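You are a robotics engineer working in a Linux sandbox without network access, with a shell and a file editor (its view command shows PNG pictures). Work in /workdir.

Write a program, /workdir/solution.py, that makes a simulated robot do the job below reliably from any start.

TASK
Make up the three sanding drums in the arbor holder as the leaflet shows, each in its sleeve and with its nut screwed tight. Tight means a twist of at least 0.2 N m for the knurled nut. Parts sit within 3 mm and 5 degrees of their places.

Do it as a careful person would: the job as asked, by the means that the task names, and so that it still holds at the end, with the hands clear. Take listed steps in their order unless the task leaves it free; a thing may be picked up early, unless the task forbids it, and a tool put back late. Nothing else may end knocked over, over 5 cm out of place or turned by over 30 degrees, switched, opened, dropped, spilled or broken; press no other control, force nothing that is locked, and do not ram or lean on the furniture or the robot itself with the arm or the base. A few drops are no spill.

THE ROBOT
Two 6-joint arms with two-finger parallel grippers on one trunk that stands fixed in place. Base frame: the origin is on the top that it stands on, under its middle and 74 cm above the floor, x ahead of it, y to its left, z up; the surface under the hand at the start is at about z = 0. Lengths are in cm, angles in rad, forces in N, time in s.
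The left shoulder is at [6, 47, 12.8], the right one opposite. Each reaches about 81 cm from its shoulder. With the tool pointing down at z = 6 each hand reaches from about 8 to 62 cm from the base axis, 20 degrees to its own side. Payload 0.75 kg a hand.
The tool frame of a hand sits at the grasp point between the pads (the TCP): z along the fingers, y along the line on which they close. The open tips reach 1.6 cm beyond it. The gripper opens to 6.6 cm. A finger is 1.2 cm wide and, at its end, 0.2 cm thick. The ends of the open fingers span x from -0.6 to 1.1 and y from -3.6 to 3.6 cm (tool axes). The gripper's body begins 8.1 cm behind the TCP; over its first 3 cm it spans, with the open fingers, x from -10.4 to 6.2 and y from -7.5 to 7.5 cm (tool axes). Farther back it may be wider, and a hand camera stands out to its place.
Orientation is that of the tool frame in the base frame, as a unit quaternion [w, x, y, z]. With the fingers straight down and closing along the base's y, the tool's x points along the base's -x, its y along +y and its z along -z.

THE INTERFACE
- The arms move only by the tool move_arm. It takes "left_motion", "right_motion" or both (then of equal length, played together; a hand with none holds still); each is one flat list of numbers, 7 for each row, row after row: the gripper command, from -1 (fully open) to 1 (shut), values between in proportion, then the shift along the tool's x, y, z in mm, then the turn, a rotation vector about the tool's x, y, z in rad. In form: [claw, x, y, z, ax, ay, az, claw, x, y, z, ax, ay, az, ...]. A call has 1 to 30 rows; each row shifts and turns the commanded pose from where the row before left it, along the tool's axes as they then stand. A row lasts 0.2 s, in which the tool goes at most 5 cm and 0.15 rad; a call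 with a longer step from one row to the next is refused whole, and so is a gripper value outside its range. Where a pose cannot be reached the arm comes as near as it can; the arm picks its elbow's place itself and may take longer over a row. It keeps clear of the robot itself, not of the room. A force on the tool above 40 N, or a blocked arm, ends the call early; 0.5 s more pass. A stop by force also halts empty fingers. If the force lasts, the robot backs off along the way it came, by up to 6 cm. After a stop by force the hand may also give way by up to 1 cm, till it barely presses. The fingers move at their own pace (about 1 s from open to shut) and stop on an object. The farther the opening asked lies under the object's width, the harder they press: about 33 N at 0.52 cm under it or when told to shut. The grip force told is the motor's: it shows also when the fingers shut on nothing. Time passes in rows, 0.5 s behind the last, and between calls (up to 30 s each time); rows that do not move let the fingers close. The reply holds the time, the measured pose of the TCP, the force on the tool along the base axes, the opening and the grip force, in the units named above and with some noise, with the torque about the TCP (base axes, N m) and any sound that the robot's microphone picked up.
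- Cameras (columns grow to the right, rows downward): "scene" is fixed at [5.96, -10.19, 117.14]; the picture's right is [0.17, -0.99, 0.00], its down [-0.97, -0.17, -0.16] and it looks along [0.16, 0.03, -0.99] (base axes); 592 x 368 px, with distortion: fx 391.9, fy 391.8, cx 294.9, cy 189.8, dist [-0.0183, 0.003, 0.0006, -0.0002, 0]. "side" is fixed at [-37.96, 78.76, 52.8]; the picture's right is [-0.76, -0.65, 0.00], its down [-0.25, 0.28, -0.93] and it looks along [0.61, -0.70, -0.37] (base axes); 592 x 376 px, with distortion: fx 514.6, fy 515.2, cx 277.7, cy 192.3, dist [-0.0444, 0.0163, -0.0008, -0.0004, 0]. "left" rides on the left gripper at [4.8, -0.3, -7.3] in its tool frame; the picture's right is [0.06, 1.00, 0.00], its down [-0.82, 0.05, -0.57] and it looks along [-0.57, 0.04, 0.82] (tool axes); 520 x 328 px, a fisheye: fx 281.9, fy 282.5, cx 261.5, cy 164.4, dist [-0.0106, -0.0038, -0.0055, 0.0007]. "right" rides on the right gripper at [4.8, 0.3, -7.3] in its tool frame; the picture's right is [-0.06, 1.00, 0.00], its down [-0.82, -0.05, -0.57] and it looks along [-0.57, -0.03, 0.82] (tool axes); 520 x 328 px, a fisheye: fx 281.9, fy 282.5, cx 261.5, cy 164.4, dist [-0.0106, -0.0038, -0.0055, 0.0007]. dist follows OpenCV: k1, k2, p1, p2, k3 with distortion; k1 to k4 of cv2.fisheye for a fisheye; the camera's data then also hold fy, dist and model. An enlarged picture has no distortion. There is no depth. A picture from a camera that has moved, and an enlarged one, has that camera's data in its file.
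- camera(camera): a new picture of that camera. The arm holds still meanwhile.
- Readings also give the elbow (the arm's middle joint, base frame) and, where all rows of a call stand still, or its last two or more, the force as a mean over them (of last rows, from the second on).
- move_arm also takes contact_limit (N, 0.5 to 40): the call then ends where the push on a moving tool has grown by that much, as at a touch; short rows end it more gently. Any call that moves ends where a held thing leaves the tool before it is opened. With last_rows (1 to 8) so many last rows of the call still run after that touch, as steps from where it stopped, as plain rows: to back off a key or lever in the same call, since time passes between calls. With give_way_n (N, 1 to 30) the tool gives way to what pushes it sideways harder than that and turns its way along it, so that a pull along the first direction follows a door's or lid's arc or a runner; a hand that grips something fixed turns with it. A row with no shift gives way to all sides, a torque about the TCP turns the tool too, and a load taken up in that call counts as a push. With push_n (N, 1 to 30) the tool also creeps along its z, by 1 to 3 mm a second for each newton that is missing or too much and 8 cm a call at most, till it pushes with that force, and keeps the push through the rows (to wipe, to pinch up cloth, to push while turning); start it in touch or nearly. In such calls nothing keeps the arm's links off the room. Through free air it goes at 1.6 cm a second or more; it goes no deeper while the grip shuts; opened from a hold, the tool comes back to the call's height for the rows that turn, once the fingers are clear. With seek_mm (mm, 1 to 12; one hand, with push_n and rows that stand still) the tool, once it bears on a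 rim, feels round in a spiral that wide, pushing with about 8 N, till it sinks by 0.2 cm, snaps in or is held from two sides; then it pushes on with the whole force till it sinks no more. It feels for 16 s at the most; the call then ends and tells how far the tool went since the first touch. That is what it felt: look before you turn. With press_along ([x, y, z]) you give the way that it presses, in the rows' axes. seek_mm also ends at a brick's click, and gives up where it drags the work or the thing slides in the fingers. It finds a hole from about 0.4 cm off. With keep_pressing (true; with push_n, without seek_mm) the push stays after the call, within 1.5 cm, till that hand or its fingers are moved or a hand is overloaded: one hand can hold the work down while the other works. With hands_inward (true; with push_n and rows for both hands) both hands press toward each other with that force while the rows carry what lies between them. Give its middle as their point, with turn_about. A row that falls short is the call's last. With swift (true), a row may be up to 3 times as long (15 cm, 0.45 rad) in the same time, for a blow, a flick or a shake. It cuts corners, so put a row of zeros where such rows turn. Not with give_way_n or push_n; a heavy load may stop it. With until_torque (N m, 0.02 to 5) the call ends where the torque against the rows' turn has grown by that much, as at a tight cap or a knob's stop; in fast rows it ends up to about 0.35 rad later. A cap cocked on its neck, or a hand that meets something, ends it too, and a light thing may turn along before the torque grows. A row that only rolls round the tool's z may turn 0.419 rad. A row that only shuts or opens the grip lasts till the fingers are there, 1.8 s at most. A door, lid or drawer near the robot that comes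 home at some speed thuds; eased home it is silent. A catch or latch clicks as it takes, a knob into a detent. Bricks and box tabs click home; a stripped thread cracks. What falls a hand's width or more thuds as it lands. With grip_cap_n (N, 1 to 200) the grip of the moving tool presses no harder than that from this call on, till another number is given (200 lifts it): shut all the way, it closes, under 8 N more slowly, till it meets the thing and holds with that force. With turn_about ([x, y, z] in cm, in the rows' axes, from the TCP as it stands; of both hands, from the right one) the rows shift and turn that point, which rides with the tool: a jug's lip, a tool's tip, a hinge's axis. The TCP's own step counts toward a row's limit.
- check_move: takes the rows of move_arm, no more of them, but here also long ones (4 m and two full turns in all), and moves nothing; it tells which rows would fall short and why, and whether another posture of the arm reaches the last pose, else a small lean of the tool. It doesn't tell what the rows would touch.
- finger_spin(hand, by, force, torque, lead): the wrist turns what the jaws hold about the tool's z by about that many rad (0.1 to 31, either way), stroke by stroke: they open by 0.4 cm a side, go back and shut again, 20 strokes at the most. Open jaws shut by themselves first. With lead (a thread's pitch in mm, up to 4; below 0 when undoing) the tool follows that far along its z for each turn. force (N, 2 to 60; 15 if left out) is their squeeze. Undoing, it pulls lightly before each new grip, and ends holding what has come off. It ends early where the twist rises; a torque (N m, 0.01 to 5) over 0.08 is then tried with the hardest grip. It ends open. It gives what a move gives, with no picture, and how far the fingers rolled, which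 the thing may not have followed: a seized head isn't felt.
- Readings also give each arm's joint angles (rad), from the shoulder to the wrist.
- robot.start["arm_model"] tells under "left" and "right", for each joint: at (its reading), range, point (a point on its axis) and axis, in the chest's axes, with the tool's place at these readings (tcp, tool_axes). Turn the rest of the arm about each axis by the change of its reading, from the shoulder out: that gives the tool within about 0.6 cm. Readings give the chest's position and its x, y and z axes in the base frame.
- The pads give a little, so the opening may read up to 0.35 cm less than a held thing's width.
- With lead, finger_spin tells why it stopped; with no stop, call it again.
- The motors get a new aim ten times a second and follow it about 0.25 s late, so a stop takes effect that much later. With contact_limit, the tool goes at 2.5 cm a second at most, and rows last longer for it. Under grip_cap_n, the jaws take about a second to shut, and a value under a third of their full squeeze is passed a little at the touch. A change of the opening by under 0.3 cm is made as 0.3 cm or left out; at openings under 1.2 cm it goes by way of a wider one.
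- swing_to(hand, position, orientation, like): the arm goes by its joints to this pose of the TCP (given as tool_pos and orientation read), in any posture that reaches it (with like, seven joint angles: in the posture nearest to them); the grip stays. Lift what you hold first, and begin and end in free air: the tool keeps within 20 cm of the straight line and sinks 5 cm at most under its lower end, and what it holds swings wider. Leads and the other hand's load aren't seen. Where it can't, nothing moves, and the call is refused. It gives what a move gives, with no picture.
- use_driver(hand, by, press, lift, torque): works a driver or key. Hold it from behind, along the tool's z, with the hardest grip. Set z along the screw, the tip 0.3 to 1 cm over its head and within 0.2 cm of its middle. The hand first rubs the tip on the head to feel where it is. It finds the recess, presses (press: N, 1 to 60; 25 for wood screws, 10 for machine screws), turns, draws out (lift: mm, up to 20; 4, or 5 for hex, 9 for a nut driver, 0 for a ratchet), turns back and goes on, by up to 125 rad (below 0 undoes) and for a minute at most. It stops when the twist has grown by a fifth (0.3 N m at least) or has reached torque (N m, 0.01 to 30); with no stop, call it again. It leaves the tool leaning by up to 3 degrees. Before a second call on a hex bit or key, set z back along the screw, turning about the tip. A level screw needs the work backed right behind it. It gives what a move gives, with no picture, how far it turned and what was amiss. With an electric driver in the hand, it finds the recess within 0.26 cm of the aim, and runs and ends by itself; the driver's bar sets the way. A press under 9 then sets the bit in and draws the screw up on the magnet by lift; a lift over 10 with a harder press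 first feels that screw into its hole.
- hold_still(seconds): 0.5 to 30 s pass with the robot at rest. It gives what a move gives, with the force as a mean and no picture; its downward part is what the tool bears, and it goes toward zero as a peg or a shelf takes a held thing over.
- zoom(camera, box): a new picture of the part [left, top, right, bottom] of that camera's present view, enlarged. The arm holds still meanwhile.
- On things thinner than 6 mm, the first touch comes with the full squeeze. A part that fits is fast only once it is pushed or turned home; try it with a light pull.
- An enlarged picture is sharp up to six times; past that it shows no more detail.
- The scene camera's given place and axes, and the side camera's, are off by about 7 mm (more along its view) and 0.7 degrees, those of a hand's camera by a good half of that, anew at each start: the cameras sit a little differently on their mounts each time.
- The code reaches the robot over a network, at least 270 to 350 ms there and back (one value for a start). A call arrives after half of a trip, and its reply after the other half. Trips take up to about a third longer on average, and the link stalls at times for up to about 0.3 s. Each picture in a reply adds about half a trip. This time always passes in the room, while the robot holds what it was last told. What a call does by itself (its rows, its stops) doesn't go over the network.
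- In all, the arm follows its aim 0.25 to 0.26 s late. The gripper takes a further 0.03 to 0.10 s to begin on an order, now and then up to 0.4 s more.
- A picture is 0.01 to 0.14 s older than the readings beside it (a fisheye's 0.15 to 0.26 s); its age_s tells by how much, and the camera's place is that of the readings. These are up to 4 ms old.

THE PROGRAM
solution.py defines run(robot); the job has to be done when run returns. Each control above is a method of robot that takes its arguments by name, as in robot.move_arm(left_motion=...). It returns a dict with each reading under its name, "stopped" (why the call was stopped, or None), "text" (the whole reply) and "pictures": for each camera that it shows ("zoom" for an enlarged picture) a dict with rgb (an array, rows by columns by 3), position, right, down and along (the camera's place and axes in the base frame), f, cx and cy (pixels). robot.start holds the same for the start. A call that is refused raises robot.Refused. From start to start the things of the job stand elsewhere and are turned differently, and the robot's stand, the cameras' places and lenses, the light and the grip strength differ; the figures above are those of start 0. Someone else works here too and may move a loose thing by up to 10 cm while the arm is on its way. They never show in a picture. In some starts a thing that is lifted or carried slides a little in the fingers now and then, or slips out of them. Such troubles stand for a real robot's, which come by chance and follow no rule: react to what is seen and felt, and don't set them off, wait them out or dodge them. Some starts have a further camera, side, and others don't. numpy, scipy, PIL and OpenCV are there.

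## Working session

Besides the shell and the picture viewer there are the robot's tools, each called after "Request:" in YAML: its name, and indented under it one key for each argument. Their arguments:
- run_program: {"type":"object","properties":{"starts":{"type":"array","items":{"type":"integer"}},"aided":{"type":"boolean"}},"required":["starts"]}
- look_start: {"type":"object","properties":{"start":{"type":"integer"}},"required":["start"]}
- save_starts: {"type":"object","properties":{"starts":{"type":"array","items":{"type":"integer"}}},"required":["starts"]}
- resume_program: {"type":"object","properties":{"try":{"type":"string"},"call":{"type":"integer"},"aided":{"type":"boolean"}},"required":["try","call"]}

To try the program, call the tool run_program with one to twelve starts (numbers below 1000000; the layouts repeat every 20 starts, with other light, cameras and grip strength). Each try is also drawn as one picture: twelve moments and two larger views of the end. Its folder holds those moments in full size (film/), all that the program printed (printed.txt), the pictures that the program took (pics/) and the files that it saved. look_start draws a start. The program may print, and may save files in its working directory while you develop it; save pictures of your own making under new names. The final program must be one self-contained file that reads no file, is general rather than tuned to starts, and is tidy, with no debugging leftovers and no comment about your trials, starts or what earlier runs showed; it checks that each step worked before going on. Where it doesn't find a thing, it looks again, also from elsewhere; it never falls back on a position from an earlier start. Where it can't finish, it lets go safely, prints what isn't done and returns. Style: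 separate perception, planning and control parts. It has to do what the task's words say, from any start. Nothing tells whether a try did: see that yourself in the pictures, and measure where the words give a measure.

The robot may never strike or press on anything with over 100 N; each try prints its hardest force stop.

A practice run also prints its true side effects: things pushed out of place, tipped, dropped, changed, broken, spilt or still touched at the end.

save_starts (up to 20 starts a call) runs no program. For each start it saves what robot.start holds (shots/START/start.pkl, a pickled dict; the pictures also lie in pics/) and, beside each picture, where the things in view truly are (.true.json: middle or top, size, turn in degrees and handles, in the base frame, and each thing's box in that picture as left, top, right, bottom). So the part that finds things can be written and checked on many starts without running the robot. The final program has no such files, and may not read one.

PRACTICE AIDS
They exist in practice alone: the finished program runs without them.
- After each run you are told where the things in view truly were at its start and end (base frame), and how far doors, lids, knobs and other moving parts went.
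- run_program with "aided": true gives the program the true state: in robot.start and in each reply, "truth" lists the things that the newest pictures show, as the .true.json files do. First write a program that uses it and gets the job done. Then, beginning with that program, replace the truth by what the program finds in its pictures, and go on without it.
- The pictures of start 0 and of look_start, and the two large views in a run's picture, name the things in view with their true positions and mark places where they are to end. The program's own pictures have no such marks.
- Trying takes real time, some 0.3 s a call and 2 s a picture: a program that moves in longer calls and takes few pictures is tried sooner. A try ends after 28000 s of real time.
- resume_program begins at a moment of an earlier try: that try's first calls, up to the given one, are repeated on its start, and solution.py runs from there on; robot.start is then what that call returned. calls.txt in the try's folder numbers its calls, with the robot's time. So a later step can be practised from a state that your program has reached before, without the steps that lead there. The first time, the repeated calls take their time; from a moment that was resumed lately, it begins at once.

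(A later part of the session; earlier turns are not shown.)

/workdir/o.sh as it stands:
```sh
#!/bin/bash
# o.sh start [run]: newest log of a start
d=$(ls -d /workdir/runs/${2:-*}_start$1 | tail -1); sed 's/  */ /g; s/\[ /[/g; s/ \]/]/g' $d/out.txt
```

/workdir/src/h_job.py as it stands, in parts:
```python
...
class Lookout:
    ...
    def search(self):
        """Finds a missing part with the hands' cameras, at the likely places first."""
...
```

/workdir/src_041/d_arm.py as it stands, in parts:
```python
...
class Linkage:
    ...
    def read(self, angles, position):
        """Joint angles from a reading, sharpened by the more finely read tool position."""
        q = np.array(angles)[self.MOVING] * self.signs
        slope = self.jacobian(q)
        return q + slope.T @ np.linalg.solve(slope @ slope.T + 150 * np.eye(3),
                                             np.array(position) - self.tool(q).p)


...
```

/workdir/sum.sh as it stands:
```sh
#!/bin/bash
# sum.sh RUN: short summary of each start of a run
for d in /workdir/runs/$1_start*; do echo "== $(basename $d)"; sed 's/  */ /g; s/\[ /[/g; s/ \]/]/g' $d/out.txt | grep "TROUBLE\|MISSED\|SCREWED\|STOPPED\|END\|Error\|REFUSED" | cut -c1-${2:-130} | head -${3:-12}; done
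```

Request:
run_program:
  starts: [107,108,109,110,111,112,113,114,115,116,117,118]
  aided: true

```text
start 107: the program ran to its end; ended at 1667 s after 1126 calls; force stops 0; side effects: none; picture: runs/042_start107/film.png
truly, at the start (base frame, cm): arbor middle [15.5, 12.0, 5.0], turned -90.0 degrees; small rubber drum middle [34.0, 12.8, 2.7], turned -78.0 degrees; small sanding sleeve middle [35.2, -31.4, 2.5], turned 167.0 degrees; arbor middle [15.5, 6.5, 5.0], turned -73.0 degrees; medium rubber drum middle [45.5, 25.1, 2.7], turned -43.0 degrees; medium sanding sleeve middle [26.3, -29.9, 2.5], turned 51.0 degrees; arbor middle [15.5, 1.0, 5.0], turned -56.0 degrees; large rubber drum middle [43.2, 13.0, 2.7], turned -76.0 degrees; large sanding sleeve middle [16.8, -32.8, 2.5], turned 176.0 degrees; knurled nut middle [15.2, -6.7, 0.7], turned -120.0 degrees; knurled nut middle [37.0, 1.9, 0.7], turned -3.0 degrees; knurled nut middle [22.6, -44.3, 0.7], turned 34.0 degrees; leaflet middle [53.4, -16.7, 13.3], turned -83.0 degrees
truly, at the end (base frame, cm): arbor middle [27.6, -6.0, 5.4], turned -95.0 degrees; small rubber drum middle [27.6, 3.5, 6.1], turned -95.0 degrees; small sanding sleeve middle [27.6, 3.5, 6.2], turned -172.0 degrees; arbor middle [27.6, 3.5, 5.4], turned -36.0 degrees; medium rubber drum middle [27.6, -6.0, 6.1], turned -89.0 degrees; medium sanding sleeve middle [27.6, -6.0, 6.2], turned 69.0 degrees; arbor middle [27.6, -15.5, 5.4], turned -93.0 degrees; large rubber drum middle [27.5, -15.5, 6.1], turned -64.0 degrees; large sanding sleeve middle [27.6, -15.5, 6.2], turned 43.0 degrees; knurled nut middle [27.6, 3.5, 9.5], turned -118.0 degrees; knurled nut middle [27.6, -6.0, 9.5], turned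 2.0 degrees; knurled nut middle [27.6, -15.5, 9.5], turned 51.0 degrees; locker door middle [22.0, -96.2, 3.7], turned -93.0 degrees
The three sanding drums are made up.

start 108: the program ran to its end; ended at 2843 s after 1868 calls; force stops 0; side effects: none; picture: runs/042_start108/film.png
truly, at the start (base frame, cm): arbor middle [25.5, 22.0, 5.0], turned -90.0 degrees; small rubber drum middle [44.8, 22.4, 2.7], turned -55.0 degrees; small sanding sleeve middle [25.9, -10.5, 2.5], turned 34.0 degrees; arbor middle [25.5, 16.5, 5.0], turned -73.0 degrees; medium rubber drum middle [30.4, 28.7, 2.7], turned 170.0 degrees; medium sanding sleeve middle [48.5, -22.3, 2.5], turned -151.0 degrees; arbor middle [25.5, 11.0, 5.0], turned -56.0 degrees; large rubber drum middle [25.0, 42.2, 2.7], turned -44.0 degrees; large sanding sleeve middle [46.7, -41.4, 2.5], turned 141.0 degrees; knurled nut middle [32.7, -23.4, 0.7], turned -87.0 degrees; knurled nut middle [47.7, 13.2, 0.7], turned 80.0 degrees; knurled nut middle [50.8, -30.6, 0.7], turned 11.0 degrees; leaflet middle [64.7, 2.6, 13.3], turned -93.0 degrees
truly, at the end (base frame, cm): arbor middle [37.6, 13.5, 5.4], turned -90.0 degrees; small rubber drum middle [37.6, 13.5, 6.1], turned -80.0 degrees; small sanding sleeve middle [37.6, 13.6, 6.2], turned 50.0 degrees; arbor middle [37.6, 4.0, 5.4], turned -35.0 degrees; medium rubber drum middle [37.6, 4.1, 6.1], turned 142.0 degrees; medium sanding sleeve middle [37.6, 4.0, 6.2], turned -134.0 degrees; arbor middle [37.6, -5.5, 5.4], turned -98.0 degrees; large rubber drum middle [37.6, -5.5, 6.1], turned 31.0 degrees; large sanding sleeve middle [37.6, -5.5, 6.2], turned 171.0 degrees; knurled nut middle [37.6, 13.5, 9.5], turned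 -37.0 degrees; knurled nut middle [37.6, 4.0, 9.5], turned 51.0 degrees; knurled nut middle [37.6, -5.5, 9.5], turned 24.0 degrees; locker door middle [32.0, -86.2, 3.7], turned -93.0 degrees; locker door middle [13.0, -86.2, 3.7], turned -88.0 degrees
The three sanding drums are made up.

start 109: the program ran to its end; ended at 2440 s after 1725 calls; force stops 0; side effects: none; picture: runs/042_start109/film.png
truly, at the start (base frame, cm): arbor middle [20.5, 27.0, 5.0], turned -90.0 degrees; small rubber drum middle [42.5, 32.6, 2.7], turned 113.0 degrees; small sanding sleeve middle [27.3, -13.0, 2.5], turned 18.0 degrees; arbor middle [20.5, 21.5, 5.0], turned -73.0 degrees; medium rubber drum middle [25.6, 39.3, 2.7], turned 72.0 degrees; medium sanding sleeve middle [33.3, -31.7, 2.5], turned -51.0 degrees; arbor middle [20.5, 16.0, 5.0], turned -56.0 degrees; large rubber drum middle [44.4, 6.5, 2.7], turned 151.0 degrees; large sanding sleeve middle [36.1, -18.8, 2.5], turned 154.0 degrees; knurled nut middle [24.2, -22.3, 0.7], turned 41.0 degrees; knurled nut middle [16.0, -12.1, 0.7], turned -99.0 degrees; knurled nut middle [20.2, 9.8, 0.7], turned 16.0 degrees; leaflet middle [60.4, 7.3, 13.3], turned -87.0 degrees
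truly, at the end (base frame, cm): arbor middle [32.6, 18.5, 5.4], turned -93.0 degrees; small rubber drum middle [32.5, 18.5, 6.1], turned 79.0 degrees; small sanding sleeve middle [32.6, 18.5, 6.2], turned 32.0 degrees; arbor middle [32.6, 9.0, 5.4], turned -92.0 degrees; medium rubber drum middle [32.6, 9.0, 6.1], turned 98.0 degrees; medium sanding sleeve middle [32.6, 9.0, 6.2], turned -89.0 degrees; arbor middle [32.6, -0.5, 5.4], turned -37.0 degrees; large rubber drum middle [32.6, -0.4, 6.1], turned 135.0 degrees; large sanding sleeve middle [32.7, -0.5, 6.2], turned 163.0 degrees; knurled nut middle [32.6, 18.5, 9.5], turned 91.0 degrees; knurled nut middle [32.6, -0.5, 9.5], turned -129.0 degrees; knurled nut middle [32.6, 9.0, 9.5], turned -47.0 degrees; locker door middle [27.0, -81.2, 3.7], turned -93.0 degrees; locker door middle [8.0, -81.2, 3.7], turned -88.0 degrees; stile middle [43.0, -90.9, 0.9], turned 2.0 degrees
Mishap: the nut is not where it was.
The three sanding drums are made up.

start 110: the program ran to its end; ended at 2762 s after 1970 calls; force stops 1, the hardest at 40 N; side effects: none; picture: runs/042_start110/film.png
truly, at the start (base frame, cm): arbor middle [15.5, 12.0, 5.0], turned -90.0 degrees; small rubber drum middle [40.9, 9.0, 2.7], turned 59.0 degrees; small sanding sleeve middle [0.2, -17.5, 2.5], turned 19.0 degrees; arbor middle [15.5, 6.5, 5.0], turned -73.0 degrees; medium rubber drum middle [33.1, 20.7, 2.7], turned 34.0 degrees; medium sanding sleeve middle [15.7, -36.3, 2.5], turned 43.0 degrees; arbor middle [15.5, 1.0, 5.0], turned -56.0 degrees; large rubber drum middle [38.1, -5.5, 2.7], turned -81.0 degrees; large sanding sleeve middle [29.1, -26.2, 2.5], turned -132.0 degrees; knurled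 nut middle [38.3, -13.8, 0.7], turned 104.0 degrees; knurled nut middle [44.1, -32.7, 0.7], turned 112.0 degrees; knurled nut middle [36.3, -38.2, 0.7], turned 57.0 degrees; leaflet middle [55.8, -6.1, 13.3], turned -90.0 degrees
truly, at the end (base frame, cm): arbor middle [27.6, 3.5, 5.4], turned -93.0 degrees; small rubber drum middle [27.7, 3.5, 6.1], turned 34.0 degrees; small sanding sleeve middle [27.7, 3.5, 6.2], turned -34.0 degrees; arbor middle [27.6, -6.0, 5.4], turned -35.0 degrees; medium rubber drum middle [27.6, -6.0, 6.1], turned 1.0 degrees; medium sanding sleeve middle [27.7, -6.1, 6.2], turned 67.0 degrees; arbor middle [27.6, -15.5, 5.4], turned -90.0 degrees; large rubber drum middle [27.6, -15.5, 6.2], turned -166.0 degrees; large sanding sleeve middle [27.6, -15.5, 6.2], turned -118.0 degrees; knurled nut middle [27.6, 3.5, 9.5], turned 113.0 degrees; knurled nut middle [27.6, -6.0, 9.5], turned 175.0 degrees; knurled nut middle [27.6, -15.5, 9.5], turned 97.0 degrees; locker door middle [22.0, -96.2, 3.7], turned -93.0 degrees
Mishap: the arbor does not go in.
Mishap: the medium sleeve is not where it was.
The three sanding drums are made up.

start 111: the program ran to its end; ended at 2118 s after 1377 calls; force stops 0; side effects: none; picture: runs/042_start111/film.png
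truly, at the start (base frame, cm): arbor middle [25.5, 17.0, 5.0], turned -90.0 degrees; small rubber drum middle [24.1, 28.0, 2.7], turned -58.0 degrees; small sanding sleeve middle [47.9, -9.5, 2.5], turned 2.0 degrees; arbor middle [25.5, 11.5, 5.0], turned -73.0 degrees; medium rubber drum middle [49.4, 6.1, 2.7], turned -117.0 degrees; medium sanding sleeve middle [25.1, -10.1, 2.5], turned 30.0 degrees; arbor middle [25.5, 6.0, 5.0], turned -56.0 degrees; large rubber drum middle [54.3, 25.3, 2.7], turned 91.0 degrees; large sanding sleeve middle [12.7, -15.7, 2.5], turned 64.0 degrees; knurled nut middle [19.6, -3.5, 0.7], turned 114.0 degrees; knurled nut middle [45.5, -0.6, 0.7], turned -147.0 degrees; knurled nut middle [33.8, -36.3, 0.7], turned -6.0 degrees; leaflet middle [64.2, -3.5, 13.3], turned -89.0 degrees
truly, at the end (base frame, cm): arbor middle [37.6, 8.5, 5.4], turned -96.0 degrees; small rubber drum middle [37.6, 8.5, 6.2], turned -71.0 degrees; small sanding sleeve middle [37.6, 8.5, 6.2], turned -26.0 degrees; arbor middle [37.6, -1.0, 5.4], turned -33.0 degrees; medium rubber drum middle [37.6, -1.0, 6.1], turned -141.0 degrees; medium sanding sleeve middle [37.5, -1.1, 6.2], turned 18.0 degrees; arbor middle [37.6, -10.5, 5.4], turned -95.0 degrees; large rubber drum middle [37.6, -10.5, 6.1], turned 47.0 degrees; large sanding sleeve middle [37.5, -10.5, 6.2], turned -132.0 degrees; knurled nut middle [37.6, -10.5, 9.5], turned 74.0 degrees; knurled nut middle [37.6, 8.5, 9.5], turned -171.0 degrees; knurled nut middle [37.6, -1.0, 9.5], turned 17.0 degrees; locker door middle [32.0, -91.2, 3.7], turned -93.0 degrees; locker door middle [13.0, -91.2, 3.7], turned -88.0 degrees
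Mishap: the right arm stopped in row 7 (right hand): the held thing left the tool; the commanded pose is now the measured one.
The three sanding drums are made up.

start 112: the program ran to its end; ended at 2027 s after 1285 calls; force stops 0; side effects: none; picture: runs/042_start112/film.png
truly, at the start (base frame, cm): arbor middle [15.5, 12.0, 5.0], turned -90.0 degrees; small rubber drum middle [34.9, 32.7, 2.7], turned -3.0 degrees; small sanding sleeve middle [35.3, -18.8, 2.5], turned 99.0 degrees; arbor middle [15.5, 6.5, 5.0], turned -73.0 degrees; medium rubber drum middle [12.0, 18.6, 2.7], turned 7.0 degrees; medium sanding sleeve middle [26.5, -31.2, 2.5], turned -50.0 degrees; arbor middle [15.5, 1.0, 5.0], turned -56.0 degrees; large rubber drum middle [38.2, 9.8, 2.7], turned 28.0 degrees; large sanding sleeve middle [38.5, -33.0, 2.5], turned -4.0 degrees; knurled nut middle [34.4, -12.8, 0.7], turned 146.0 degrees; knurled nut middle [9.0, -10.4, 0.7], turned 20.0 degrees; knurled nut middle [22.2, -37.8, 0.7], turned -88.0 degrees; leaflet middle [54.8, -4.4, 13.3], turned -92.0 degrees
truly, at the end (base frame, cm): arbor middle [27.6, -6.0, 5.4], turned -94.0 degrees; small rubber drum middle [27.7, 3.5, 6.1], turned 140.0 degrees; small sanding sleeve middle [27.7, 3.5, 6.2], turned -162.0 degrees; arbor middle [27.6, 3.5, 5.4], turned 153.0 degrees; medium rubber drum middle [27.6, -6.0, 6.1], turned 24.0 degrees; medium sanding sleeve middle [27.6, -6.0, 6.2], turned -33.0 degrees; arbor middle [27.6, -15.5, 5.4], turned -96.0 degrees; large rubber drum middle [27.6, -15.5, 6.1], turned 31.0 degrees; large sanding sleeve middle [27.7, -15.5, 6.2], turned 13.0 degrees; knurled nut middle [27.6, -6.0, 9.5], turned 31.0 degrees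; knurled nut middle [27.6, 3.5, 9.5], turned 171.0 degrees; knurled nut middle [27.6, -15.5, 9.5], turned -76.0 degrees; locker door middle [22.0, -96.2, 3.7], turned -93.0 degrees
Mishap: the medium drum is not where it was.
Mishap: the right arm stopped in row 1 (right hand): the held thing left the tool; the commanded pose is now the measured one.
The three sanding drums are made up.

start 113: the program ran to its end; ended at 2586 s after 1648 calls; force stops 0; side effects: none; picture: runs/042_start113/film.png
truly, at the start (base frame, cm): arbor middle [25.5, 12.0, 5.0], turned -90.0 degrees; small rubber drum middle [20.9, 24.1, 2.7], turned -102.0 degrees; small sanding sleeve middle [49.7, -18.2, 2.5], turned 103.0 degrees; arbor middle [25.5, 6.5, 5.0], turned -73.0 degrees; medium rubber drum middle [48.6, 10.9, 2.7], turned -107.0 degrees; medium sanding sleeve middle [51.6, -27.1, 2.5], turned 139.0 degrees; arbor middle [25.5, 1.0, 5.0], turned -56.0 degrees; large rubber drum middle [24.2, -10.6, 2.7], turned -31.0 degrees; large sanding sleeve middle [40.3, -27.1, 2.5], turned -101.0 degrees; knurled nut middle [48.8, -6.8, 0.7], turned -92.0 degrees; knurled nut middle [25.5, -32.5, 0.7], turned 76.0 degrees; knurled nut middle [19.1, -36.8, 0.7], turned -146.0 degrees; leaflet middle [65.1, 0.0, 13.3], turned -87.0 degrees
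truly, at the end (base frame, cm): arbor middle [37.6, 3.5, 5.4], turned -95.0 degrees; small rubber drum middle [37.6, 3.5, 6.1], turned -115.0 degrees; small sanding sleeve middle [37.6, 3.5, 6.2], turned 129.0 degrees; arbor middle [37.6, -6.0, 5.4], turned -97.0 degrees; medium rubber drum middle [37.6, -6.0, 6.1], turned -136.0 degrees; medium sanding sleeve middle [37.6, -6.0, 6.2], turned 178.0 degrees; arbor middle [37.6, -15.5, 5.4], turned -92.0 degrees; large rubber drum middle [37.6, -15.5, 6.1], turned -49.0 degrees; large sanding sleeve middle [37.6, -15.5, 6.2], turned -92.0 degrees; knurled nut middle [37.6, -6.0, 9.5], turned -114.0 degrees; knurled nut middle [37.6, -15.5, 9.5], turned 74.0 degrees; knurled nut middle [37.6, 3.5, 9.5], turned -96.0 degrees; locker door middle [32.0, -96.2, 3.7], turned -93.0 degrees; locker door middle [13.0, -96.2, 3.7], turned -88.0 degrees
The three sanding drums are made up.

start 114: the program ran to its end; ended at 1671 s after 1102 calls; force stops 0; side effects: none; picture: runs/042_start114/film.png
truly, at the start (base frame, cm): arbor middle [15.5, 17.0, 5.0], turned -90.0 degrees; small rubber drum middle [3.2, 20.3, 2.7], turned 36.0 degrees; small sanding sleeve middle [5.8, -19.3, 2.5], turned 48.0 degrees; arbor middle [15.5, 11.5, 5.0], turned -73.0 degrees; medium rubber drum middle [23.9, 19.3, 2.7], turned -113.0 degrees; medium sanding sleeve middle [38.9, 1.3, 2.5], turned 54.0 degrees; arbor middle [15.5, 6.0, 5.0], turned -56.0 degrees; large rubber drum middle [34.5, 20.3, 2.7], turned -152.0 degrees; large sanding sleeve middle [36.8, -27.8, 2.5], turned 165.0 degrees; knurled nut middle [25.9, 27.3, 0.7], turned 105.0 degrees; knurled nut middle [38.9, -9.8, 0.7], turned -117.0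 degrees; knurled nut middle [37.1, 9.6, 0.7], turned -34.0 degrees
truly, at the end (base frame, cm): arbor middle [27.6, -1.0, 5.4], turned -152.0 degrees; small rubber drum middle [27.6, 8.6, 6.2], turned 133.0 degrees; small sanding sleeve middle [27.6, 8.6, 6.2], turned 20.0 degrees; arbor middle [27.6, 8.5, 5.4], turned -34.0 degrees; medium rubber drum middle [27.5, -1.0, 6.1], turned 174.0 degrees; medium sanding sleeve middle [27.5, -1.0, 6.2], turned 1.0 degrees; arbor middle [27.6, -10.5, 5.4], turned -155.0 degrees; large rubber drum middle [27.6, -10.4, 6.2], turned 115.0 degrees; large sanding sleeve middle [27.6, -10.5, 6.2], turned 134.0 degrees; knurled nut middle [27.6, 8.5, 9.5], turned 83.0 degrees; knurled nut middle [27.6, -1.0, 9.5], turned -174.0 degrees; knurled nut middle [27.6, -10.5, 9.5], turned 178.0 degrees; locker door middle [22.0, -91.2, 3.7], turned -93.0 degrees
Mishap: the medium sleeve is not where it was.
The three sanding drums are made up.

start 115: the program ran to its end; ended at 1643 s after 1057 calls; force stops 0; side effects: none; picture: runs/042_start115/film.png
truly, at the start (base frame, cm): arbor middle [15.5, 12.0, 5.0], turned -90.0 degrees; small rubber drum middle [35.7, 5.2, 2.7], turned -135.0 degrees; small sanding sleeve middle [17.7, -29.7, 2.5], turned 32.0 degrees; arbor middle [15.5, 6.5, 5.0], turned -73.0 degrees; medium rubber drum middle [8.8, 13.7, 2.7], turned 68.0 degrees; medium sanding sleeve middle [6.4, -18.9, 2.5], turned 76.0 degrees; arbor middle [15.5, 1.0, 5.0], turned -56.0 degrees; large rubber drum middle [9.6, 29.9, 2.7], turned 96.0 degrees; large sanding sleeve middle [34.9, -33.9, 2.5], turned -112.0 degrees; knurled nut middle [39.3, -20.1, 0.7], turned -76.0 degrees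; knurled nut middle [7.1, -5.3, 0.7], turned 34.0 degrees; knurled nut middle [39.5, -7.5, 0.7], turned -51.0 degrees; leaflet middle [53.2, -3.6, 13.3], turned -88.0 degrees
truly, at the end (base frame, cm): arbor middle [27.6, 3.5, 5.4], turned -151.0 degrees; small rubber drum middle [27.6, 3.5, 6.1], turned -163.0 degrees; small sanding sleeve middle [27.6, 3.5, 6.2], turned -20.0 degrees; arbor middle [27.6, -6.0, 5.4], turned -152.0 degrees; medium rubber drum middle [27.5, -6.0, 6.1], turned 82.0 degrees; medium sanding sleeve middle [27.5, -6.1, 6.2], turned 44.0 degrees; arbor middle [27.6, -15.5, 5.4], turned -94.0 degrees; large rubber drum middle [27.6, -15.6, 6.1], turned -20.0 degrees; large sanding sleeve middle [27.6, -15.6, 6.2], turned -88.0 degrees; knurled nut middle [27.6, -6.0, 9.5], turned -152.0 degrees; knurled nut middle [27.6, -15.5, 9.5], turned 76.0 degrees; knurled nut middle [27.6, 3.5, 9.5], turned 164.0 degrees; locker door middle [22.0, -96.2, 3.7], turned -93.0 degrees
The three sanding drums are made up.

start 116: the program ran to its end; ended at 2442 s after 1700 calls; force stops 0; side effects: none; picture: runs/042_start116/film.png
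truly, at the start (base frame, cm): arbor middle [20.5, 17.0, 5.0], turned -90.0 degrees; small rubber drum middle [31.0, 35.6, 2.7], turned 80.0 degrees; small sanding sleeve middle [23.0, -39.1, 2.5], turned -33.0 degrees; arbor middle [20.5, 11.5, 5.0], turned -73.0 degrees; medium rubber drum middle [38.3, 25.0, 2.7], turned 23.0 degrees; medium sanding sleeve middle [21.2, -30.5, 2.5], turned -110.0 degrees; arbor middle [20.5, 6.0, 5.0], turned -56.0 degrees; large rubber drum middle [16.0, 27.4, 2.7], turned 128.0 degrees; large sanding sleeve middle [10.2, -29.8, 2.5], turned 110.0 degrees; knurled nut middle [37.6, -20.1, 0.7], turned -82.0 degrees; knurled nut middle [33.7, -33.6, 0.7], turned -167.0 degrees; knurled nut middle [2.9, -18.9, 0.7], turned -101.0 degrees; leaflet middle [59.9, -1.7, 13.3], turned -95.0 degrees
truly, at the end (base frame, cm): arbor middle [32.6, 8.5, 5.4], turned -91.0 degrees; small rubber drum middle [32.6, 8.6, 6.2], turned 44.0 degrees; small sanding sleeve middle [32.6, 8.6, 6.2], turned -157.0 degrees; arbor middle [32.6, -1.0, 5.4], turned -37.0 degrees; medium rubber drum middle [32.6, -1.0, 6.1], turned -16.0 degrees; medium sanding sleeve middle [32.6, -1.0, 6.2], turned -110.0 degrees; arbor middle [32.6, -10.5, 5.4], turned -94.0 degrees; large rubber drum middle [32.6, -10.5, 6.1], turned -117.0 degrees; large sanding sleeve middle [32.6, -10.6, 6.2], turned -61.0 degrees; knurled nut middle [32.6, 8.5, 9.5], turned -50.0 degrees; knurled nut middle [32.6, -1.0, 9.5], turned -150.0 degrees; knurled nut middle [32.6, -10.5, 9.5], turned -155.0 degrees; locker door middle [27.0, -91.2, 3.7], turned -93.0 degrees; locker door middle [8.0, -91.2, 3.7], turned -88.0 degrees
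The three sanding drums are made up.

start 117: the program ran to its end; ended at 2443 s after 1635 calls; force stops 0; side effects: none; picture: runs/042_start117/film.png
truly, at the start (base frame, cm): arbor middle [25.5, 12.0, 5.0], turned -90.0 degrees; small rubber drum middle [42.2, 20.2, 2.7], turned 102.0 degrees; small sanding sleeve middle [25.4, -26.6, 2.5], turned 1.0 degrees; arbor middle [25.5, 6.5, 5.0], turned -73.0 degrees; medium rubber drum middle [19.6, 22.7, 2.7], turned 103.0 degrees; medium sanding sleeve middle [32.1, -47.0, 2.5], turned 43.0 degrees; arbor middle [25.5, 1.0, 5.0], turned -56.0 degrees; large rubber drum middle [27.5, -15.0, 2.7], turned -94.0 degrees; large sanding sleeve middle [48.4, -8.9, 2.5], turned 109.0 degrees; knurled nut middle [15.6, -3.5, 0.7], turned 84.0 degrees; knurled nut middle [21.1, -5.6, 0.7], turned -91.0 degrees; knurled nut middle [36.0, -36.5, 0.7], turned -23.0 degrees; leaflet middle [64.6, -2.3, 13.3], turned -91.0 degrees
truly, at the end (base frame, cm): arbor middle [37.6, 3.5, 5.4], turned -94.0 degrees; small rubber drum middle [37.6, 3.5, 6.2], turned 73.0 degrees; small sanding sleeve middle [37.6, 3.4, 6.2], turned 2.0 degrees; arbor middle [37.6, -6.0, 5.4], turned -95.0 degrees; medium rubber drum middle [37.6, -5.9, 6.1], turned 95.0 degrees; medium sanding sleeve middle [37.6, -6.0, 6.2], turned 87.0 degrees; arbor middle [37.6, -15.5, 5.4], turned -93.0 degrees; large rubber drum middle [37.6, -15.5, 6.1], turned -113.0 degrees; large sanding sleeve middle [37.6, -15.5, 6.2], turned 116.0 degrees; knurled nut middle [37.6, 3.5, 9.5], turned 110.0 degrees; knurled nut middle [37.6, -6.0, 9.5], turned -126.0 degrees; knurled nut middle [37.6, -15.5, 9.5], turned -13.0 degrees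; locker door middle [32.0, -96.2, 3.7], turned -93.0 degrees; locker door middle [13.0, -96.2, 3.7], turned -88.0 degrees
The three sanding drums are made up.

start 118: the program ran to its end; ended at 1808 s after 1143 calls; force stops 0; side effects: none; picture: runs/042_start118/film.png
truly, at the start (base frame, cm): arbor middle [25.5, 22.0, 5.0], turned -90.0 degrees; small rubber drum middle [23.5, 41.4, 2.7], turned -178.0 degrees; small sanding sleeve middle [49.5, -28.6, 2.5], turned 66.0 degrees; arbor middle [25.5, 16.5, 5.0], turned -73.0 degrees; medium rubber drum middle [48.6, 10.4, 2.7], turned 79.0 degrees; medium sanding sleeve middle [41.4, -22.0, 2.5], turned -101.0 degrees; arbor middle [25.5, 11.0, 5.0], turned -56.0 degrees; large rubber drum middle [17.8, 35.0, 2.7], turned -2.0 degrees; large sanding sleeve middle [21.6, -13.7, 2.5], turned 31.0 degrees; knurled nut middle [26.7, -36.3, 0.7], turned -58.0 degrees; knurled nut middle [51.3, -3.5, 0.7], turned 118.0 degrees; knurled nut middle [19.4, -21.0, 0.7], turned -160.0 degrees; leaflet middle [65.1, 4.6, 13.3], turned -91.0 degrees
truly, at the end (base frame, cm): arbor middle [37.6, -5.5, 5.4], turned 30.0 degrees; small rubber drum middle [37.6, 13.5, 6.2], turned -79.0 degrees; small sanding sleeve middle [37.7, 13.5, 6.2], turned 143.0 degrees; arbor middle [37.6, 13.5, 5.4], turned -93.0 degrees; medium rubber drum middle [37.6, 4.0, 6.1], turned 15.0 degrees; medium sanding sleeve middle [37.6, 3.9, 6.2], turned -153.0 degrees; arbor middle [37.6, 4.0, 5.4], turned -96.0 degrees; large rubber drum middle [37.6, -5.5, 6.1], turned -45.0 degrees; large sanding sleeve middle [37.6, -5.4, 6.2], turned 141.0 degrees; knurled nut middle [37.6, 4.0, 9.5], turned -61.0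 degrees; knurled nut middle [37.6, 13.5, 9.5], turned 176.0 degrees; knurled nut middle [37.6, -5.5, 9.5], turned -60.0 degrees; locker door middle [32.0, -86.2, 3.7], turned -93.0 degrees; locker door middle [13.0, -86.2, 3.7], turned -88.0 degrees
The three sanding drums are made up.
```

```bash
cd /workdir && cp -r src src_042 && ./sum.sh 042 190 22 | grep -v "END real"
```

```text
== 042_start107
[84 175s] MISSED 2.460
[157 281s] MISSED 2.521
[581 908s] SCREWED [0.28 0.3 0.31] [0.05 0.06 0.06]
[878 1318s] SCREWED [0.22 0.23 0.23 0.25 0.26 0.27 0.31] [-0.11 -0.13 -0.16]
[1124 1659s] SCREWED [0.28 0.28 0.29 0.33] [-0.07 -0.07 -0.1]
== 042_start108
[837 1319s] SCREWED [0.15 0.16 0.17 0.17 0.18 0.19 0.19 0.19 0.2 0.2 0.21 0.21 0.23 0.24 0.25] [0.04 0.03 -0.01]
[1401 2147s] SCREWED [0.15 0.15 0.16 0.16 0.16 0.17 0.17 0.18 0.18 0.18 0.18 0.19 0.19 0.19 0.2 0.2 0.22 0.22] [-0.11 -0.03 -0.07]
[1866 2837s] SCREWED [0.16 0.17 0.2 0.2 0.2 0.2 0.21 0.21 0.22 0.22 0.23 0.24 0.24 0.26] [-0. 0.01 0.02]
== 042_start109
[966 1388s] SCREWED [0.15 0.15 0.16 0.16 0.16 0.17 0.17 0.18 0.18 0.19 0.19 0.19 0.19 0.2 0.2 0.21 0.22 0.25] [-0.07 -0.03 -0.04]
[1322 1873s] SCREWED [0.18 0.2 0.21 0.22 0.22 0.23 0.24 0.25 0.26 0.27] [0.03 0.02 0.03]
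[1327 1887s] TROUBLE the nut is not where it was 
[1723 2434s] SCREWED [0.21 0.22 0.22 0.22 0.22 0.24 0.26 0.27 0.29] [0. 0.01 0.]
== 042_start110
[130 238s] MISSED 2.163
[144 253s] MISSED 2.204
[156 267s] MISSED 2.466
[171 283s] MISSED 2.459
[183 297s] MISSED 2.478
[199 314s] MISSED 2.241
[213 330s] MISSED 2.488
[231 357s] TROUBLE the arbor does not go in 
[311 475s] MISSED 2.482
[331 499s] MISSED 2.170
[369 541s] MISSED 2.238
[385 559s] MISSED 2.471
[476 695s] STOPPED move_arm stopped in row 1 (right hand): the force on the tool passed its limit at 40 N (the readings are from after the stop); the commanded pose is now the measured one
[528 774s] TROUBLE the medium sleeve is not where it was 
[1175 1670s] SCREWED [0.14 0.18 0.18 0.19 0.2 0.2 0.2 0.21 0.21 0.22 0.22 0.23 0.23 0.23 0.23 0.23 0.27] [-0.06 -0.04 -0.05]
[1531 2157s] SCREWED [0.2 0.2 0.22 0.22 0.23 0.23 0.24 0.24 0.25 0.26 0.29] [-0.09 -0.11 -0.1]
[1968 2755s] SCREWED [0.19 0.21 0.21 0.22 0.23 0.23 0.23 0.24 0.24 0.24 0.24 0.24 0.25 0.26] [-0.06 -0.04 -0.05]
== 042_start111
[257 418s] MISSED 6.489
[334 532s] STOPPED move_arm stopped in row 7 (right hand): the held thing left the tool; the commanded pose is now the measured one
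[335 532s] TROUBLE the right arm stopped in row 7 (right hand): the held thing left the tool; the commanded pose is now the measured one 
[706 1166s] STOPPED move_arm stopped in row 1 (right hand): the held thing left the tool; the commanded pose is now the measured one
[788 1283s] SCREWED [0.18 0.23 0.26 0.28 0.3] [-0.06 -0.08 -0.06]
[1127 1753s] SCREWED [0.21 0.23 0.24 0.25 0.25 0.25 0.26 0.26 0.27] [-0.08 -0.09 -0.08]
[1375 2111s] SCREWED [0.29 0.33 0.37] [-0.01 0.01 -0.04]
== 042_start112
[199 367s] TROUBLE the medium drum is not where it was 
[671 1102s] SCREWED [0.19 0.21 0.23 0.26 0.28 0.28] [0.02 0.02 0.02]
[984 1579s] SCREWED [0.23 0.23 0.24 0.26 0.26 0.27 0.27 0.29] [0.02 -0. -0.03]
[1001 1611s] STOPPED move_arm stopped in row 1 (right hand): the held thing left the tool; the commanded pose is now the measured one
[1002 1611s] TROUBLE the right arm stopped in row 1 (right hand): the held thing left the tool; the commanded pose is now the measured one 
[1283 2019s] SCREWED [0.23 0.24 0.26 0.28 0.32] [-0.04 -0.02 -0.]
== 042_start113
[739 1183s] SCREWED [0.24 0.24 0.24 0.24 0.25 0.25 0.25 0.26 0.27 0.29] [-0.06 -0.06 -0.06]
[1115 1767s] SCREWED [0.18 0.18 0.18 0.19 0.19 0.2 0.21 0.23 0.26 0.27] [-0. -0.01 -0.01]
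[1646 2579s] SCREWED [0.18 0.18 0.19 0.19 0.2 0.21 0.21 0.21 0.21 0.21 0.21 0.22 0.22 0.22 0.23 0.23 0.23 0.3] [0.06 0.06 0.07]
== 042_start114
[94 178s] MISSED 2.472
[204 336s] MISSED 6.461
[372 587s] TROUBLE the medium sleeve is not where it was 
[670 1035s] SCREWED [0.25 0.26 0.26 0.3 0.31] [0.02 0.03 0.05]
[866 1324s] SCREWED [0.26 0.33 0.36] [-0.04 0.01 0.02]
[1100 1664s] SCREWED [0.23 0.3 0.32] [-0.04 -0.02 -0.06]
== 042_start115
[399 689s] MISSED 0.534
[587 961s] SCREWED [0.23 0.29 0.29] [0.02 0.01 -0.04]
[798 1274s] SCREWED [0.29 0.31 0.36] [-0.01 0.02 -0.01]
[850 1354s] MISSED 0.535
[1055 1635s] SCREWED [0.28 0.29 0.32] [-0.1 -0.08 -0.1]
== 042_start116
[178 315s] MISSED 6.605
[865 1285s] SCREWED [0.16 0.17 0.19 0.2 0.2 0.21 0.22 0.23 0.23 0.23 0.24 0.24 0.25 0.28] [-0.04 -0.05 -0.04]
[896 1336s] MISSED 0.509
[909 1351s] MISSED 0.509
[920 1363s] MISSED 0.537
[933 1376s] MISSED 0.515
[946 1390s] MISSED 0.521
[1324 1898s] SCREWED [0.15 0.17 0.22 0.23 0.23 0.24 0.24 0.27 0.27] [-0.04 -0.07 -0.02]
[1698 2436s] SCREWED [0.19 0.2 0.2 0.21 0.22 0.22 0.24 0.25 0.25 0.27 0.27] [0.01 0.03 0.03]
== 042_start117
[866 1337s] SCREWED [0.11 0.15 0.15 0.17 0.18 0.18 0.19 0.19 0.19 0.2 0.2 0.2 0.2 0.2 0.21 0.21 0.22 0.24] [0.06 0.09 0.08]
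[1302 1977s] SCREWED [0.18 0.19 0.2 0.21 0.21 0.21 0.22 0.22 0.23 0.23 0.23 0.24 0.24 0.24 0.25] [0.02 -0.01 0.03]
[1323 2008s] MISSED 0.436
[1633 2436s] SCREWED [0.21 0.23 0.23 0.23 0.23 0.24 0.26 0.27 0.27] [-0.05 -0.06 -0.05]
== 042_start118
[692 1108s] SCREWED [0.17 0.24 0.24 0.25 0.28 0.29] [-0.17 -0.14 -0.17]
[902 1443s] SCREWED [0.2 0.32 0.33] [0.01 0.02 0.05]
[1141 1802s] SCREWED [0.29 0.33 0.39] [0.01 -0.02 0.01]
```

```bash
cd /workdir && ./o.sh 110 042 | grep "calibration" | cut -c1-260; ./o.sh 110 042 | awk -F'[][ ]' '$2>=60 && $2<=215' | grep -v "way\|settle" | cut -c1-120 | awk '/lower/{last=$0;next}{if(last)print last; last=""; print}' | head -110
```

```text
[40 77s] calibration left [-2.28 0.08 0.11] [-0.05 0.13 1.51 0. 0.08 -0.02 -2.29 -2.69 -0.22] [0.01 0.11 -0.13] sd [0.43 0.47 0.36]
[62 132s] calibration right [-0.46 -0.05 -0.07] [0.08 -0.19 1.25 0. 0.54 -0.12 -1.4 -0.88 2.06] [0.09 0.36 0.] sd [0.41 0.5 0.39]
[60 129s] holder 0.075 [1.19 1.69 -0.03 -0.02 0.1 0.02] 158 194
[62 132s] holder 0.076 [-0.19 -0.3 -0.01 0.02 -0.03 -0.02] 158 199
[62 132s] calibration right [-0.46 -0.05 -0.07] [0.08 -0.19 1.25 0. 0.54 -0.12 -1.4 -0.88 2.06] [0.09 0.36 0.] sd [0.41 
[62 132s] ===== arbor large right 0.350 0.125
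[65 146s] sight arbor <[14.64 1.04 0.42] tilt 0.2 yaw 1> moved [-0.06 0.04 0.02] 433 464
[67 148s] sight arbor <[14.63 1.03 0.41] tilt 0.2 yaw 1> moved [-0.01 -0.01 -0.01] 399 417
[75 159s] gap 0.690 width 0.800
[77 162s] hold arbor [0.35 0.02 0.66 -0.08 -0.1 -0.] 293 299 0.980 gap 0.690
[77 162s] turn 15.000 0.772 0.399
[79 166s] hold arbor [-0.01 0.05 -0.05 0.05 0.04 0.] 276 299 0.923 gap 0.690
[79 166s] turn 15.000 1.009 0.510
[80 166s] holder 0.070 [-0.26 0.39 -0.14 0.04 0.05 0.03] 140 155
[93 181s] lower [0.36 1.87 -23.92] F [-2.4 -3.4 12.]
[94 181s] hold arbor [-1.31 -0.28 0.3 -0.21 1.21 -0.] 260 300 0.867 gap 0.690
[94 181s] left 0.037
[98 188s] seated large arbor [-0.13 1.27 0.26 0.07 0.28 -0.] 340 413
[98 188s] ===== arbor medium left 0.350 0.107
[103 204s] sight arbor <[14.6 11.98 0.47] tilt 0.0 yaw 1> moved [0.02 -0.02 0.07] 412 449
[105 205s] sight arbor <[14.58 11.97 0.48] tilt 0.0 yaw 1> moved [-0.01 -0. 0.01] 395 425
[109 213s] gap 0.670 width 0.800
[111 215s] hold arbor [-1.03 -0.59 0.9 -0.26 -0.39 0.] 116 290 0.400 gap 0.640
[112 215s] hold arbor [-0.68 -0.91 -35.21 -0.39 -0.28 -0.] 393 411 0.956 gap 0.640
[114 221s] hold arbor [-21.09 -0.12 -3.12 0.01 11.13 0.] 264 371 0.712 gap 0.640
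[115 221s] hold arbor [-26.33 -0.35 3.65 -0.22 17.56 -0.] 361 382 0.945 gap 0.640
[115 221s] turn -30.000 0.000 0.000
[116 221s] holder 0.070 [-0.11 0.01 -0.08 0. -0.01 -0.01] 84 86
[129 238s] lower [-0.35 -3.1 -2.37] F [-0.3 -1.4 7.1]
[130 238s] hold arbor [-3.14 0.24 0.04 0.13 2.09 -0.] 308 331 0.931 gap 0.640
[130 238s] left 2.163
[130 238s] MISSED 2.163
[134 243s] hold arbor [1.86 0.5 0.41 0.37 -1.69 -0.] 317 339 0.935 gap 0.620
[134 243s] turn 0.000 0.000 0.000
[135 243s] holder 0.073 [0.3 0.12 -0.09 0.04 0.01 0.07] 69 84
[143 253s] lower [1.25 -3.61 -2.29] F [0.5 -1.1 9.2]
[144 253s] hold arbor [-3.99 0.68 0.4 0.46 2.64 0.] 310 318 0.975 gap 0.640
[144 253s] left 2.204
[144 253s] MISSED 2.204
[148 259s] hold arbor [1.62 -0.49 0.05 -0.31 -1.03 -0.] 307 327 0.939 gap 0.620
[148 259s] turn 15.000 0.000 0.000
[149 259s] holder 0.070 [-0.02 -0. 0.02 0. 0. 0.02] 70 82
[155 267s] lower [1.02 -1.99 0.6] F [-0.5 -2.7 5.5]
[156 267s] hold arbor [-2.47 -0.28 0.09 -0.21 1.63 0.] 299 311 0.961 gap 0.620
[156 267s] turn 15.000 0.000 0.000
[156 267s] left 2.466
[156 267s] MISSED 2.466
[160 273s] hold arbor [0.09 -0.41 0.16 -0.25 -0.36 -0.] 302 312 0.968 gap 0.620
[160 273s] turn -15.000 0.000 0.000
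[161 273s] holder 0.071 [-0.06 0.02 -0.13 0.02 0.01 0.01] 64 78
[169 283s] lower [0.95 -4.84 0.46] F [0.4 0.3 6.3]
[170 283s] hold arbor [-2.56 1.43 -0.11 0.79 2.05 0.] 136 295 0.461 gap 0.640
[171 283s] hold arbor [-2.66 1.07 0.18 0.7 1.87 -0.] 344 360 0.956 gap 0.640
[171 283s] left 2.459
[171 283s] MISSED 2.459
[175 289s] hold arbor [0.08 -0.09 0.1 -0.07 -0.18 -0.] 285 299 0.953 gap 0.620
[175 289s] turn -22.500 0.000 0.000
[176 289s] holder 0.070 [-0.13 -0.1 -0.02 -0.02 0.03 0.01] 57 73
[182 297s] lower [2. -4.73 0.62] F [1.2 -1.8 5.9]
[183 297s] hold arbor [-5.91 1.33 0.3 0.87 3.89 -0.] 258 269 0.959 gap 0.640
[183 297s] turn -22.500 0.000 0.000
[183 297s] left 2.478
[183 297s] MISSED 2.478
[187 302s] hold arbor [0.63 -1.05 0. -0.7 -0.35 -0.] 256 274 0.934 gap 0.640
[187 302s] turn -7.500 0.000 0.000
[188 302s] holder 0.069 [-0.05 -0.05 -0.1 0.02 0.03 0.01] 53 68
[198 314s] lower [3.02 -3.39 -1.72] F [1.4 -0.5 5.5]
[199 314s] hold arbor [-4.78 1.73 0.23 1.15 3.22 0.] 231 241 0.959 gap 0.640
[199 314s] left 2.241
[199 314s] MISSED 2.241
[203 320s] hold arbor [1.33 -1.72 0.08 -1.15 -0.96 0.] 240 254 0.945 gap 0.640
[203 320s] turn 7.500 0.000 0.000
[204 320s] holder 0.069 [0.21 0.14 -0.18 0.06 0. 0.05] 46 60
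[212 330s] lower [2.18 -3.62 0.86] F [0.5 -0.3 6.2]
[213 330s] hold arbor [-3.2 -1.44 0.09 -0.92 2.17 0.] 221 235 0.940 gap 0.640
[213 330s] turn 7.500 0.000 0.000
[213 330s] left 2.488
[213 330s] MISSED 2.488
```

```bash
cd /workdir && python3 - <<'EOF'
import glob,re,numpy as np
for f in sorted(glob.glob('/workdir/runs/03[48]_*/out.txt')+glob.glob('/workdir/runs/04*/out.txt')):
    L=open(f).read().splitlines(); 
    errand=None; since=0; out=[]
    for k,l in enumerate(L):
        if '=====' in l: errand=l; since=0
        m=re.search(r'^\[(\d+) \d+s\] hold (.*?) \[(.*?)\] \d+ \d+ ([\d.]+)',l)
        if m:
            v=[float(x) for x in m.group(3).split()]; since+=1
            nxt=L[k+1] if k+1<len(L) else ''
            if float(m.group(4))>0.66 and (abs(v[2])>5 or abs(v[4])>7) and not ('hold' in nxt and int(nxt[1:].split()[0])==int(m.group(1))+1):
                # outcome of the errand
                miss=0;tr=''
                for l2 in L[k:]:
                    if '=====' in l2: break
                    miss+='MISSED' in l2
                    if 'TROUBLE' in l2: tr=l2.split('TROUBLE')[1][:40]
                prev=next((p for p in L[k-1::-1] if 'hold' not in p and 'turn' not in p and 'STOP' not in p),'').split(']',1)[1].split()[0]
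                print(f.split('/')[-2],m.group(1),m.group(2),'after',prev,'x %.0f z %.0f tilt %.0f'%(v[0],v[2],v[4]),'missed',miss,tr)
EOF
```

```text
034_start55 151 arbor after gap x -1 z -33 tilt 0 missed 5 
034_start55 154 arbor after way x 40 z -1 tilt -27 missed 5 
034_start55 163 arbor after lower x -8 z 6 tilt 8 missed 5 
034_start58 302 medium sleeve after lower x -1 z 7 tilt -2 missed 0 
038_start63 103 arbor after gap x -1 z -10 tilt -0 missed 0 
038_start63 328 large sleeve after lower x 3 z 3 tilt -8 missed 0 
038_start63 338 large sleeve after lower x -3 z 2 tilt 8 missed 0 
038_start65 364 large sleeve after lower x -2 z 6 tilt 1 missed 0 
038_start70 105 arbor after gap x 0 z -13 tilt 2 missed 0 
038_start72 393 large sleeve after lower x -2 z 6 tilt -0 missed 0 
040_start89 398 large sleeve after lower x -0 z 8 tilt -1 missed 0 
040_start90 331 large sleeve after lower x -5 z 3 tilt 8 missed 2  the large sleeve is not in the fingers 
040_start90 348 large sleeve after lower x -4 z 4 tilt 8 missed 1  the large sleeve is not in the fingers 
040_start90 442 large sleeve after lower x -4 z 2 tilt 7 missed 0 
041_start100 78 arbor after gap x 1 z -35 tilt -1 missed 3 
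041_start100 81 arbor after way x 32 z 4 tilt -20 missed 3 
041_start100 394 small sleeve after lower x -1 z 9 tilt -2 missed 0 
041_start106 392 large sleeve after lower x -2 z 8 tilt -1 missed 0 
041_start91 933 nut after gap x 0 z 5 tilt -0 missed 0 
041_start95 107 arbor after gap x -3 z -15 tilt 3 missed 0 
042_start110 112 arbor after gap x -1 z -35 tilt -0 missed 7  the arbor does not go in 
042_start110 115 arbor after way x -26 z 4 tilt 18 missed 7  the arbor does not go in 
042_start110 298 arbor after gap x 1 z -33 tilt 0 missed 4 
042_start110 301 arbor after way x 30 z 4 tilt -19 missed 4 
042_start112 1000 nut after way x -0 z -18 tilt -3 missed 0  the right arm stopped in row 1 (right h
042_start113 339 large sleeve after lower x -1 z 6 tilt -2 missed 0 
042_start116 178 large drum after lower x -3 z 6 tilt 3 missed 1 
042_start116 299 small sleeve after lower x -1 z 6 tilt 2 missed 0 
042_start116 331 large sleeve after lower x -6 z 8 tilt 7 missed 0 
042_start116 336 large sleeve after lower x -2 z 8 tilt -0 missed 0 
042_start116 344 large sleeve after lower x -1 z 7 tilt -6 missed 0 
042_start116 909 nut after lower x -1 z 1 tilt 8 missed 4 
042_start117 244 small drum after gap x 0 z -19 tilt 0 missed 0 
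042_start117 1323 nut after lower x -2 z 1 tilt 11 missed 1 
```

```bash
cd /workdir && cat dev/calls.py; python3 dev/calls.py 042_start110 left 102 116; python3 dev/calls.py 042_start110 left 290 302;  ./o.sh 110 042 | awk -F'[][ ]' '$2>=213 && $2<=300' | grep -v "way\|settle" | cut -c1-120 | awk '/lower/{last=$0;next}{if(last)print last; last=""; print}' | head -50
```

```text
"""calls.py run side first last: the readings of some calls"""
import sys,pickle,glob,numpy as np
np.set_printoptions(precision=3,suppress=True,linewidth=220)
d=sorted(glob.glob('/workdir/runs/'+sys.argv[1]))[-1]; side=sys.argv[2]; start,log=pickle.load(open(d+'/log.pkl','rb'))
for c in range(int(sys.argv[3]),int(sys.argv[4])+1):
    n,_,kw,r=log[c-1]
    if side+'_tool_pos' not in r: print(c,n); continue
    m=np.reshape(kw.get(side+'_motion',[0]*7),(-1,7))
    f=lambda v:'['+' '.join('%g'%round(x,3) for x in v)+']'
    print(c,n[:4],'%.1f'%r['clock'],len(m),f(np.round(m[:,1:].sum(0),2)),'p',f(r[side+'_tool_pos']),'q',f(np.delete(r[side+'_joint angles'],2)),'F',f(r[side+'_contact_force']),'T',f(r[side+'_wrist_torque']),r[side+'_finger_gap'],r[side+'_grip_force'],(r['stopped'] or '')[:40])
102 move 203.5 1 [0 0 0 0 0 0] p [16.46 12.5 13.72] q [1.295 -0.136 2.068 -0.042 0.897 -0.002] F [-0.6 -1.1 1] T [0.09 -0.02 -0.03] 2.81 0.0 
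103 zoom
104 move 205.4 2 [4.21 -1.45 10.95 0 0.01 0] p [16.35 12.51 12.77] q [1.299 -0.127 2.093 -0.044 0.86 -0.002] F [0.6 0.1 1.4] T [0.06 0.03 0.03] 2.81 0.0 
105 zoom
106 move 208.7 9 [19.41 -3.72 55.77 0.01 0.01 0] p [16.05 12.54 6.85] q [1.302 -0.023 2.196 -0.042 0.668 0] F [-0.1 -0.5 2] T [0.04 0.02 0] 2.81 0.0 
107 move 209.8 1 [0.02 1.68 1.94 -0 -0 -0] p [16.11 12.5 6.6] q [1.302 -0.019 2.203 -0.045 0.653 0] F [0.1 -0.4 1.2] T [0.04 0.03 0.02] 2.81 0.1 
108 move 210.9 1 [0.09 0.71 0.18 -0 0 -0] p [16.14 12.53 6.58] q [1.3 -0.017 2.203 -0.049 0.653 0.002] F [-0.1 -0.8 1.1] T [0.01 -0.01 0] 2.81 0.0 
109 move 212.7 3 [0 0 0 0 0 0] p [16.2 12.56 6.57] q [1.3 -0.017 2.203 -0.052 0.653 0.009] F [-0.5 -1.2 4.2] T [-0.02 0.01 -0.04] 0.67 25.4 
110 move 215.1 8 [-22.2 2.96 -51.63 -0.01 -0.03 -0] p [16.32 12.67 10.98] q [1.297 -0.101 2.129 -0.047 0.806 0.003] F [-0.3 -0.9 -3.7] T [-0.09 -0.01 -0.04] 0.64 24.8 
111 zoom
112 zoom
113 move 220.8 14 [-193.56 88.57 24.27 0.09 0.01 0.27] p [27.86 -5.39 15] q [1.141 0.579 1.009 0.101 1.283 -0.473] F [-2.7 4.5 -2.1] T [-0.02 -0.03 0.04] 0.64 24.5 
114 zoom
115 zoom
116 camera
290 zoom
291 move 449.2 1 [0 0 0 0 0 0] p [29.15 61.05 24.74] q [-0.545 -0.291 1.813 0 1.618 0.005] F [1.1 0.7 0.1] T [0.01 0.01 -0.03] 2.76 0.1 
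292 move 450.2 1 [0 0 0 0 0 0] p [29.15 61.05 24.73] q [-0.545 -0.291 1.813 0 1.618 0.005] F [1.8 0.7 0.6] T [0.02 -0.04 0.02] 2.76 0.1 
293 zoom
294 move 453.6 1 [0 0 0 0 0 0] p [29.13 61.05 24.73] q [-0.545 -0.293 1.813 -0.002 1.618 0.005] F [0.4 0 -0.8] T [0.03 0 0.02] 2.76 0.1 
295 move 455.4 1 [0 0 0 0 0 0] p [29.1 61.06 24.72] q [-0.546 -0.293 1.815 -0.002 1.618 0.003] F [0.6 0.2 0.2] T [-0.03 -0.03 0.03] 2.76 0.1 
296 move 458.1 1 [0 0 0 0 0 0] p [29.09 61.06 24.72] q [-0.546 -0.293 1.815 -0.002 1.618 0.003] F [0.9 1.2 1] T [-0.01 0 -0.01] 2.76 0.2 
297 zoom
298 zoom
299 move 462.8 1 [0 0 0 0 0 0] p [29.07 61.06 24.73] q [-0.546 -0.293 1.815 -0.002 1.618 0.003] F [1.4 0.1 -0.4] T [0.04 0.03 0.01] 2.76 0.1 
300 zoom
301 zoom
302 camera
[213 330s] hold arbor [-3.2 -1.44 0.09 -0.92 2.17 0.] 221 235 0.940 gap 0.640
[213 330s] turn 7.500 0.000 0.000
[213 330s] left 2.488
[213 330s] MISSED 2.488
[231 357s] lower [1.64 -2.06 5.9] F [0.8 1.2 9.]
[231 357s] TROUBLE the arbor does not go in 
[250 370s] blobs []
[253 383s] berthed [0.79 0.18 0.24 0.]
[253 383s] inspected [14.48 11.57 2.] 0.788 arbor <[14.6 11.79 -0.99] tilt 0.6 yaw -0>
[253 383s] ===== arbor medium left 0.350 0.224
[256 392s] sight arbor <[14.68 6.46 0.43] tilt 0.1 yaw 1> moved [0.04 -0.04 0.03] 405 463
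[259 395s] sight arbor <[14.67 6.46 0.42] tilt 0.1 yaw 1> moved [-0.01 -0. -0.02] 405 452
[264 403s] gap 0.670 width 0.800
[266 405s] hold arbor [-0.35 -0.33 0.73 0.1 -0.21 0.] 269 307 0.876 gap 0.670
[266 405s] turn -12.000 0.831 0.453
[268 409s] hold arbor [0.07 -0.04 -0.01 -0.06 -0.07 -0.] 292 305 0.957 gap 0.670
[268 409s] turn -12.000 1.152 0.609
[269 409s] holder 0.067 [-0.14 -0.09 0.13 0.02 -0.03 0.] 104 109
[279 422s] lower [0.01 -0.4 -23.07] F [-1.2 0.3 7.8]
[280 422s] hold arbor [-0.44 0.04 -0.09 -0.01 0.5 -0.] 267 302 0.884 gap 0.670
[280 422s] left 0.084
[284 429s] seated medium arbor [0.17 -0.16 0.38 0.03 0.06 0.] 347 413
[284 429s] ===== arbor small right 0.350 0.308
[290 448s] sight arbor <[14.38 12.07 0.47] tilt 0.2 yaw -0> moved [-0.22 0.28 1.46] 435 462
[293 450s] sight arbor <[14.37 12.09 0.49] tilt 0.2 yaw -0> moved [-0. 0.01 0.02] 404 424
[295 455s] gap 0.690 width 0.800
[297 458s] hold arbor [-3.29 0.08 -15.29 0.07 4.84 -0.] 130 304 0.428 gap 0.620
[298 458s] hold arbor [0.76 0.1 -33.44 0.14 0.07 0.] 344 359 0.958 gap 0.620
[300 463s] hold arbor [29.89 -1.53 4.71 -1.06 -19.3 0.] 220 306 0.719 gap 0.640
```

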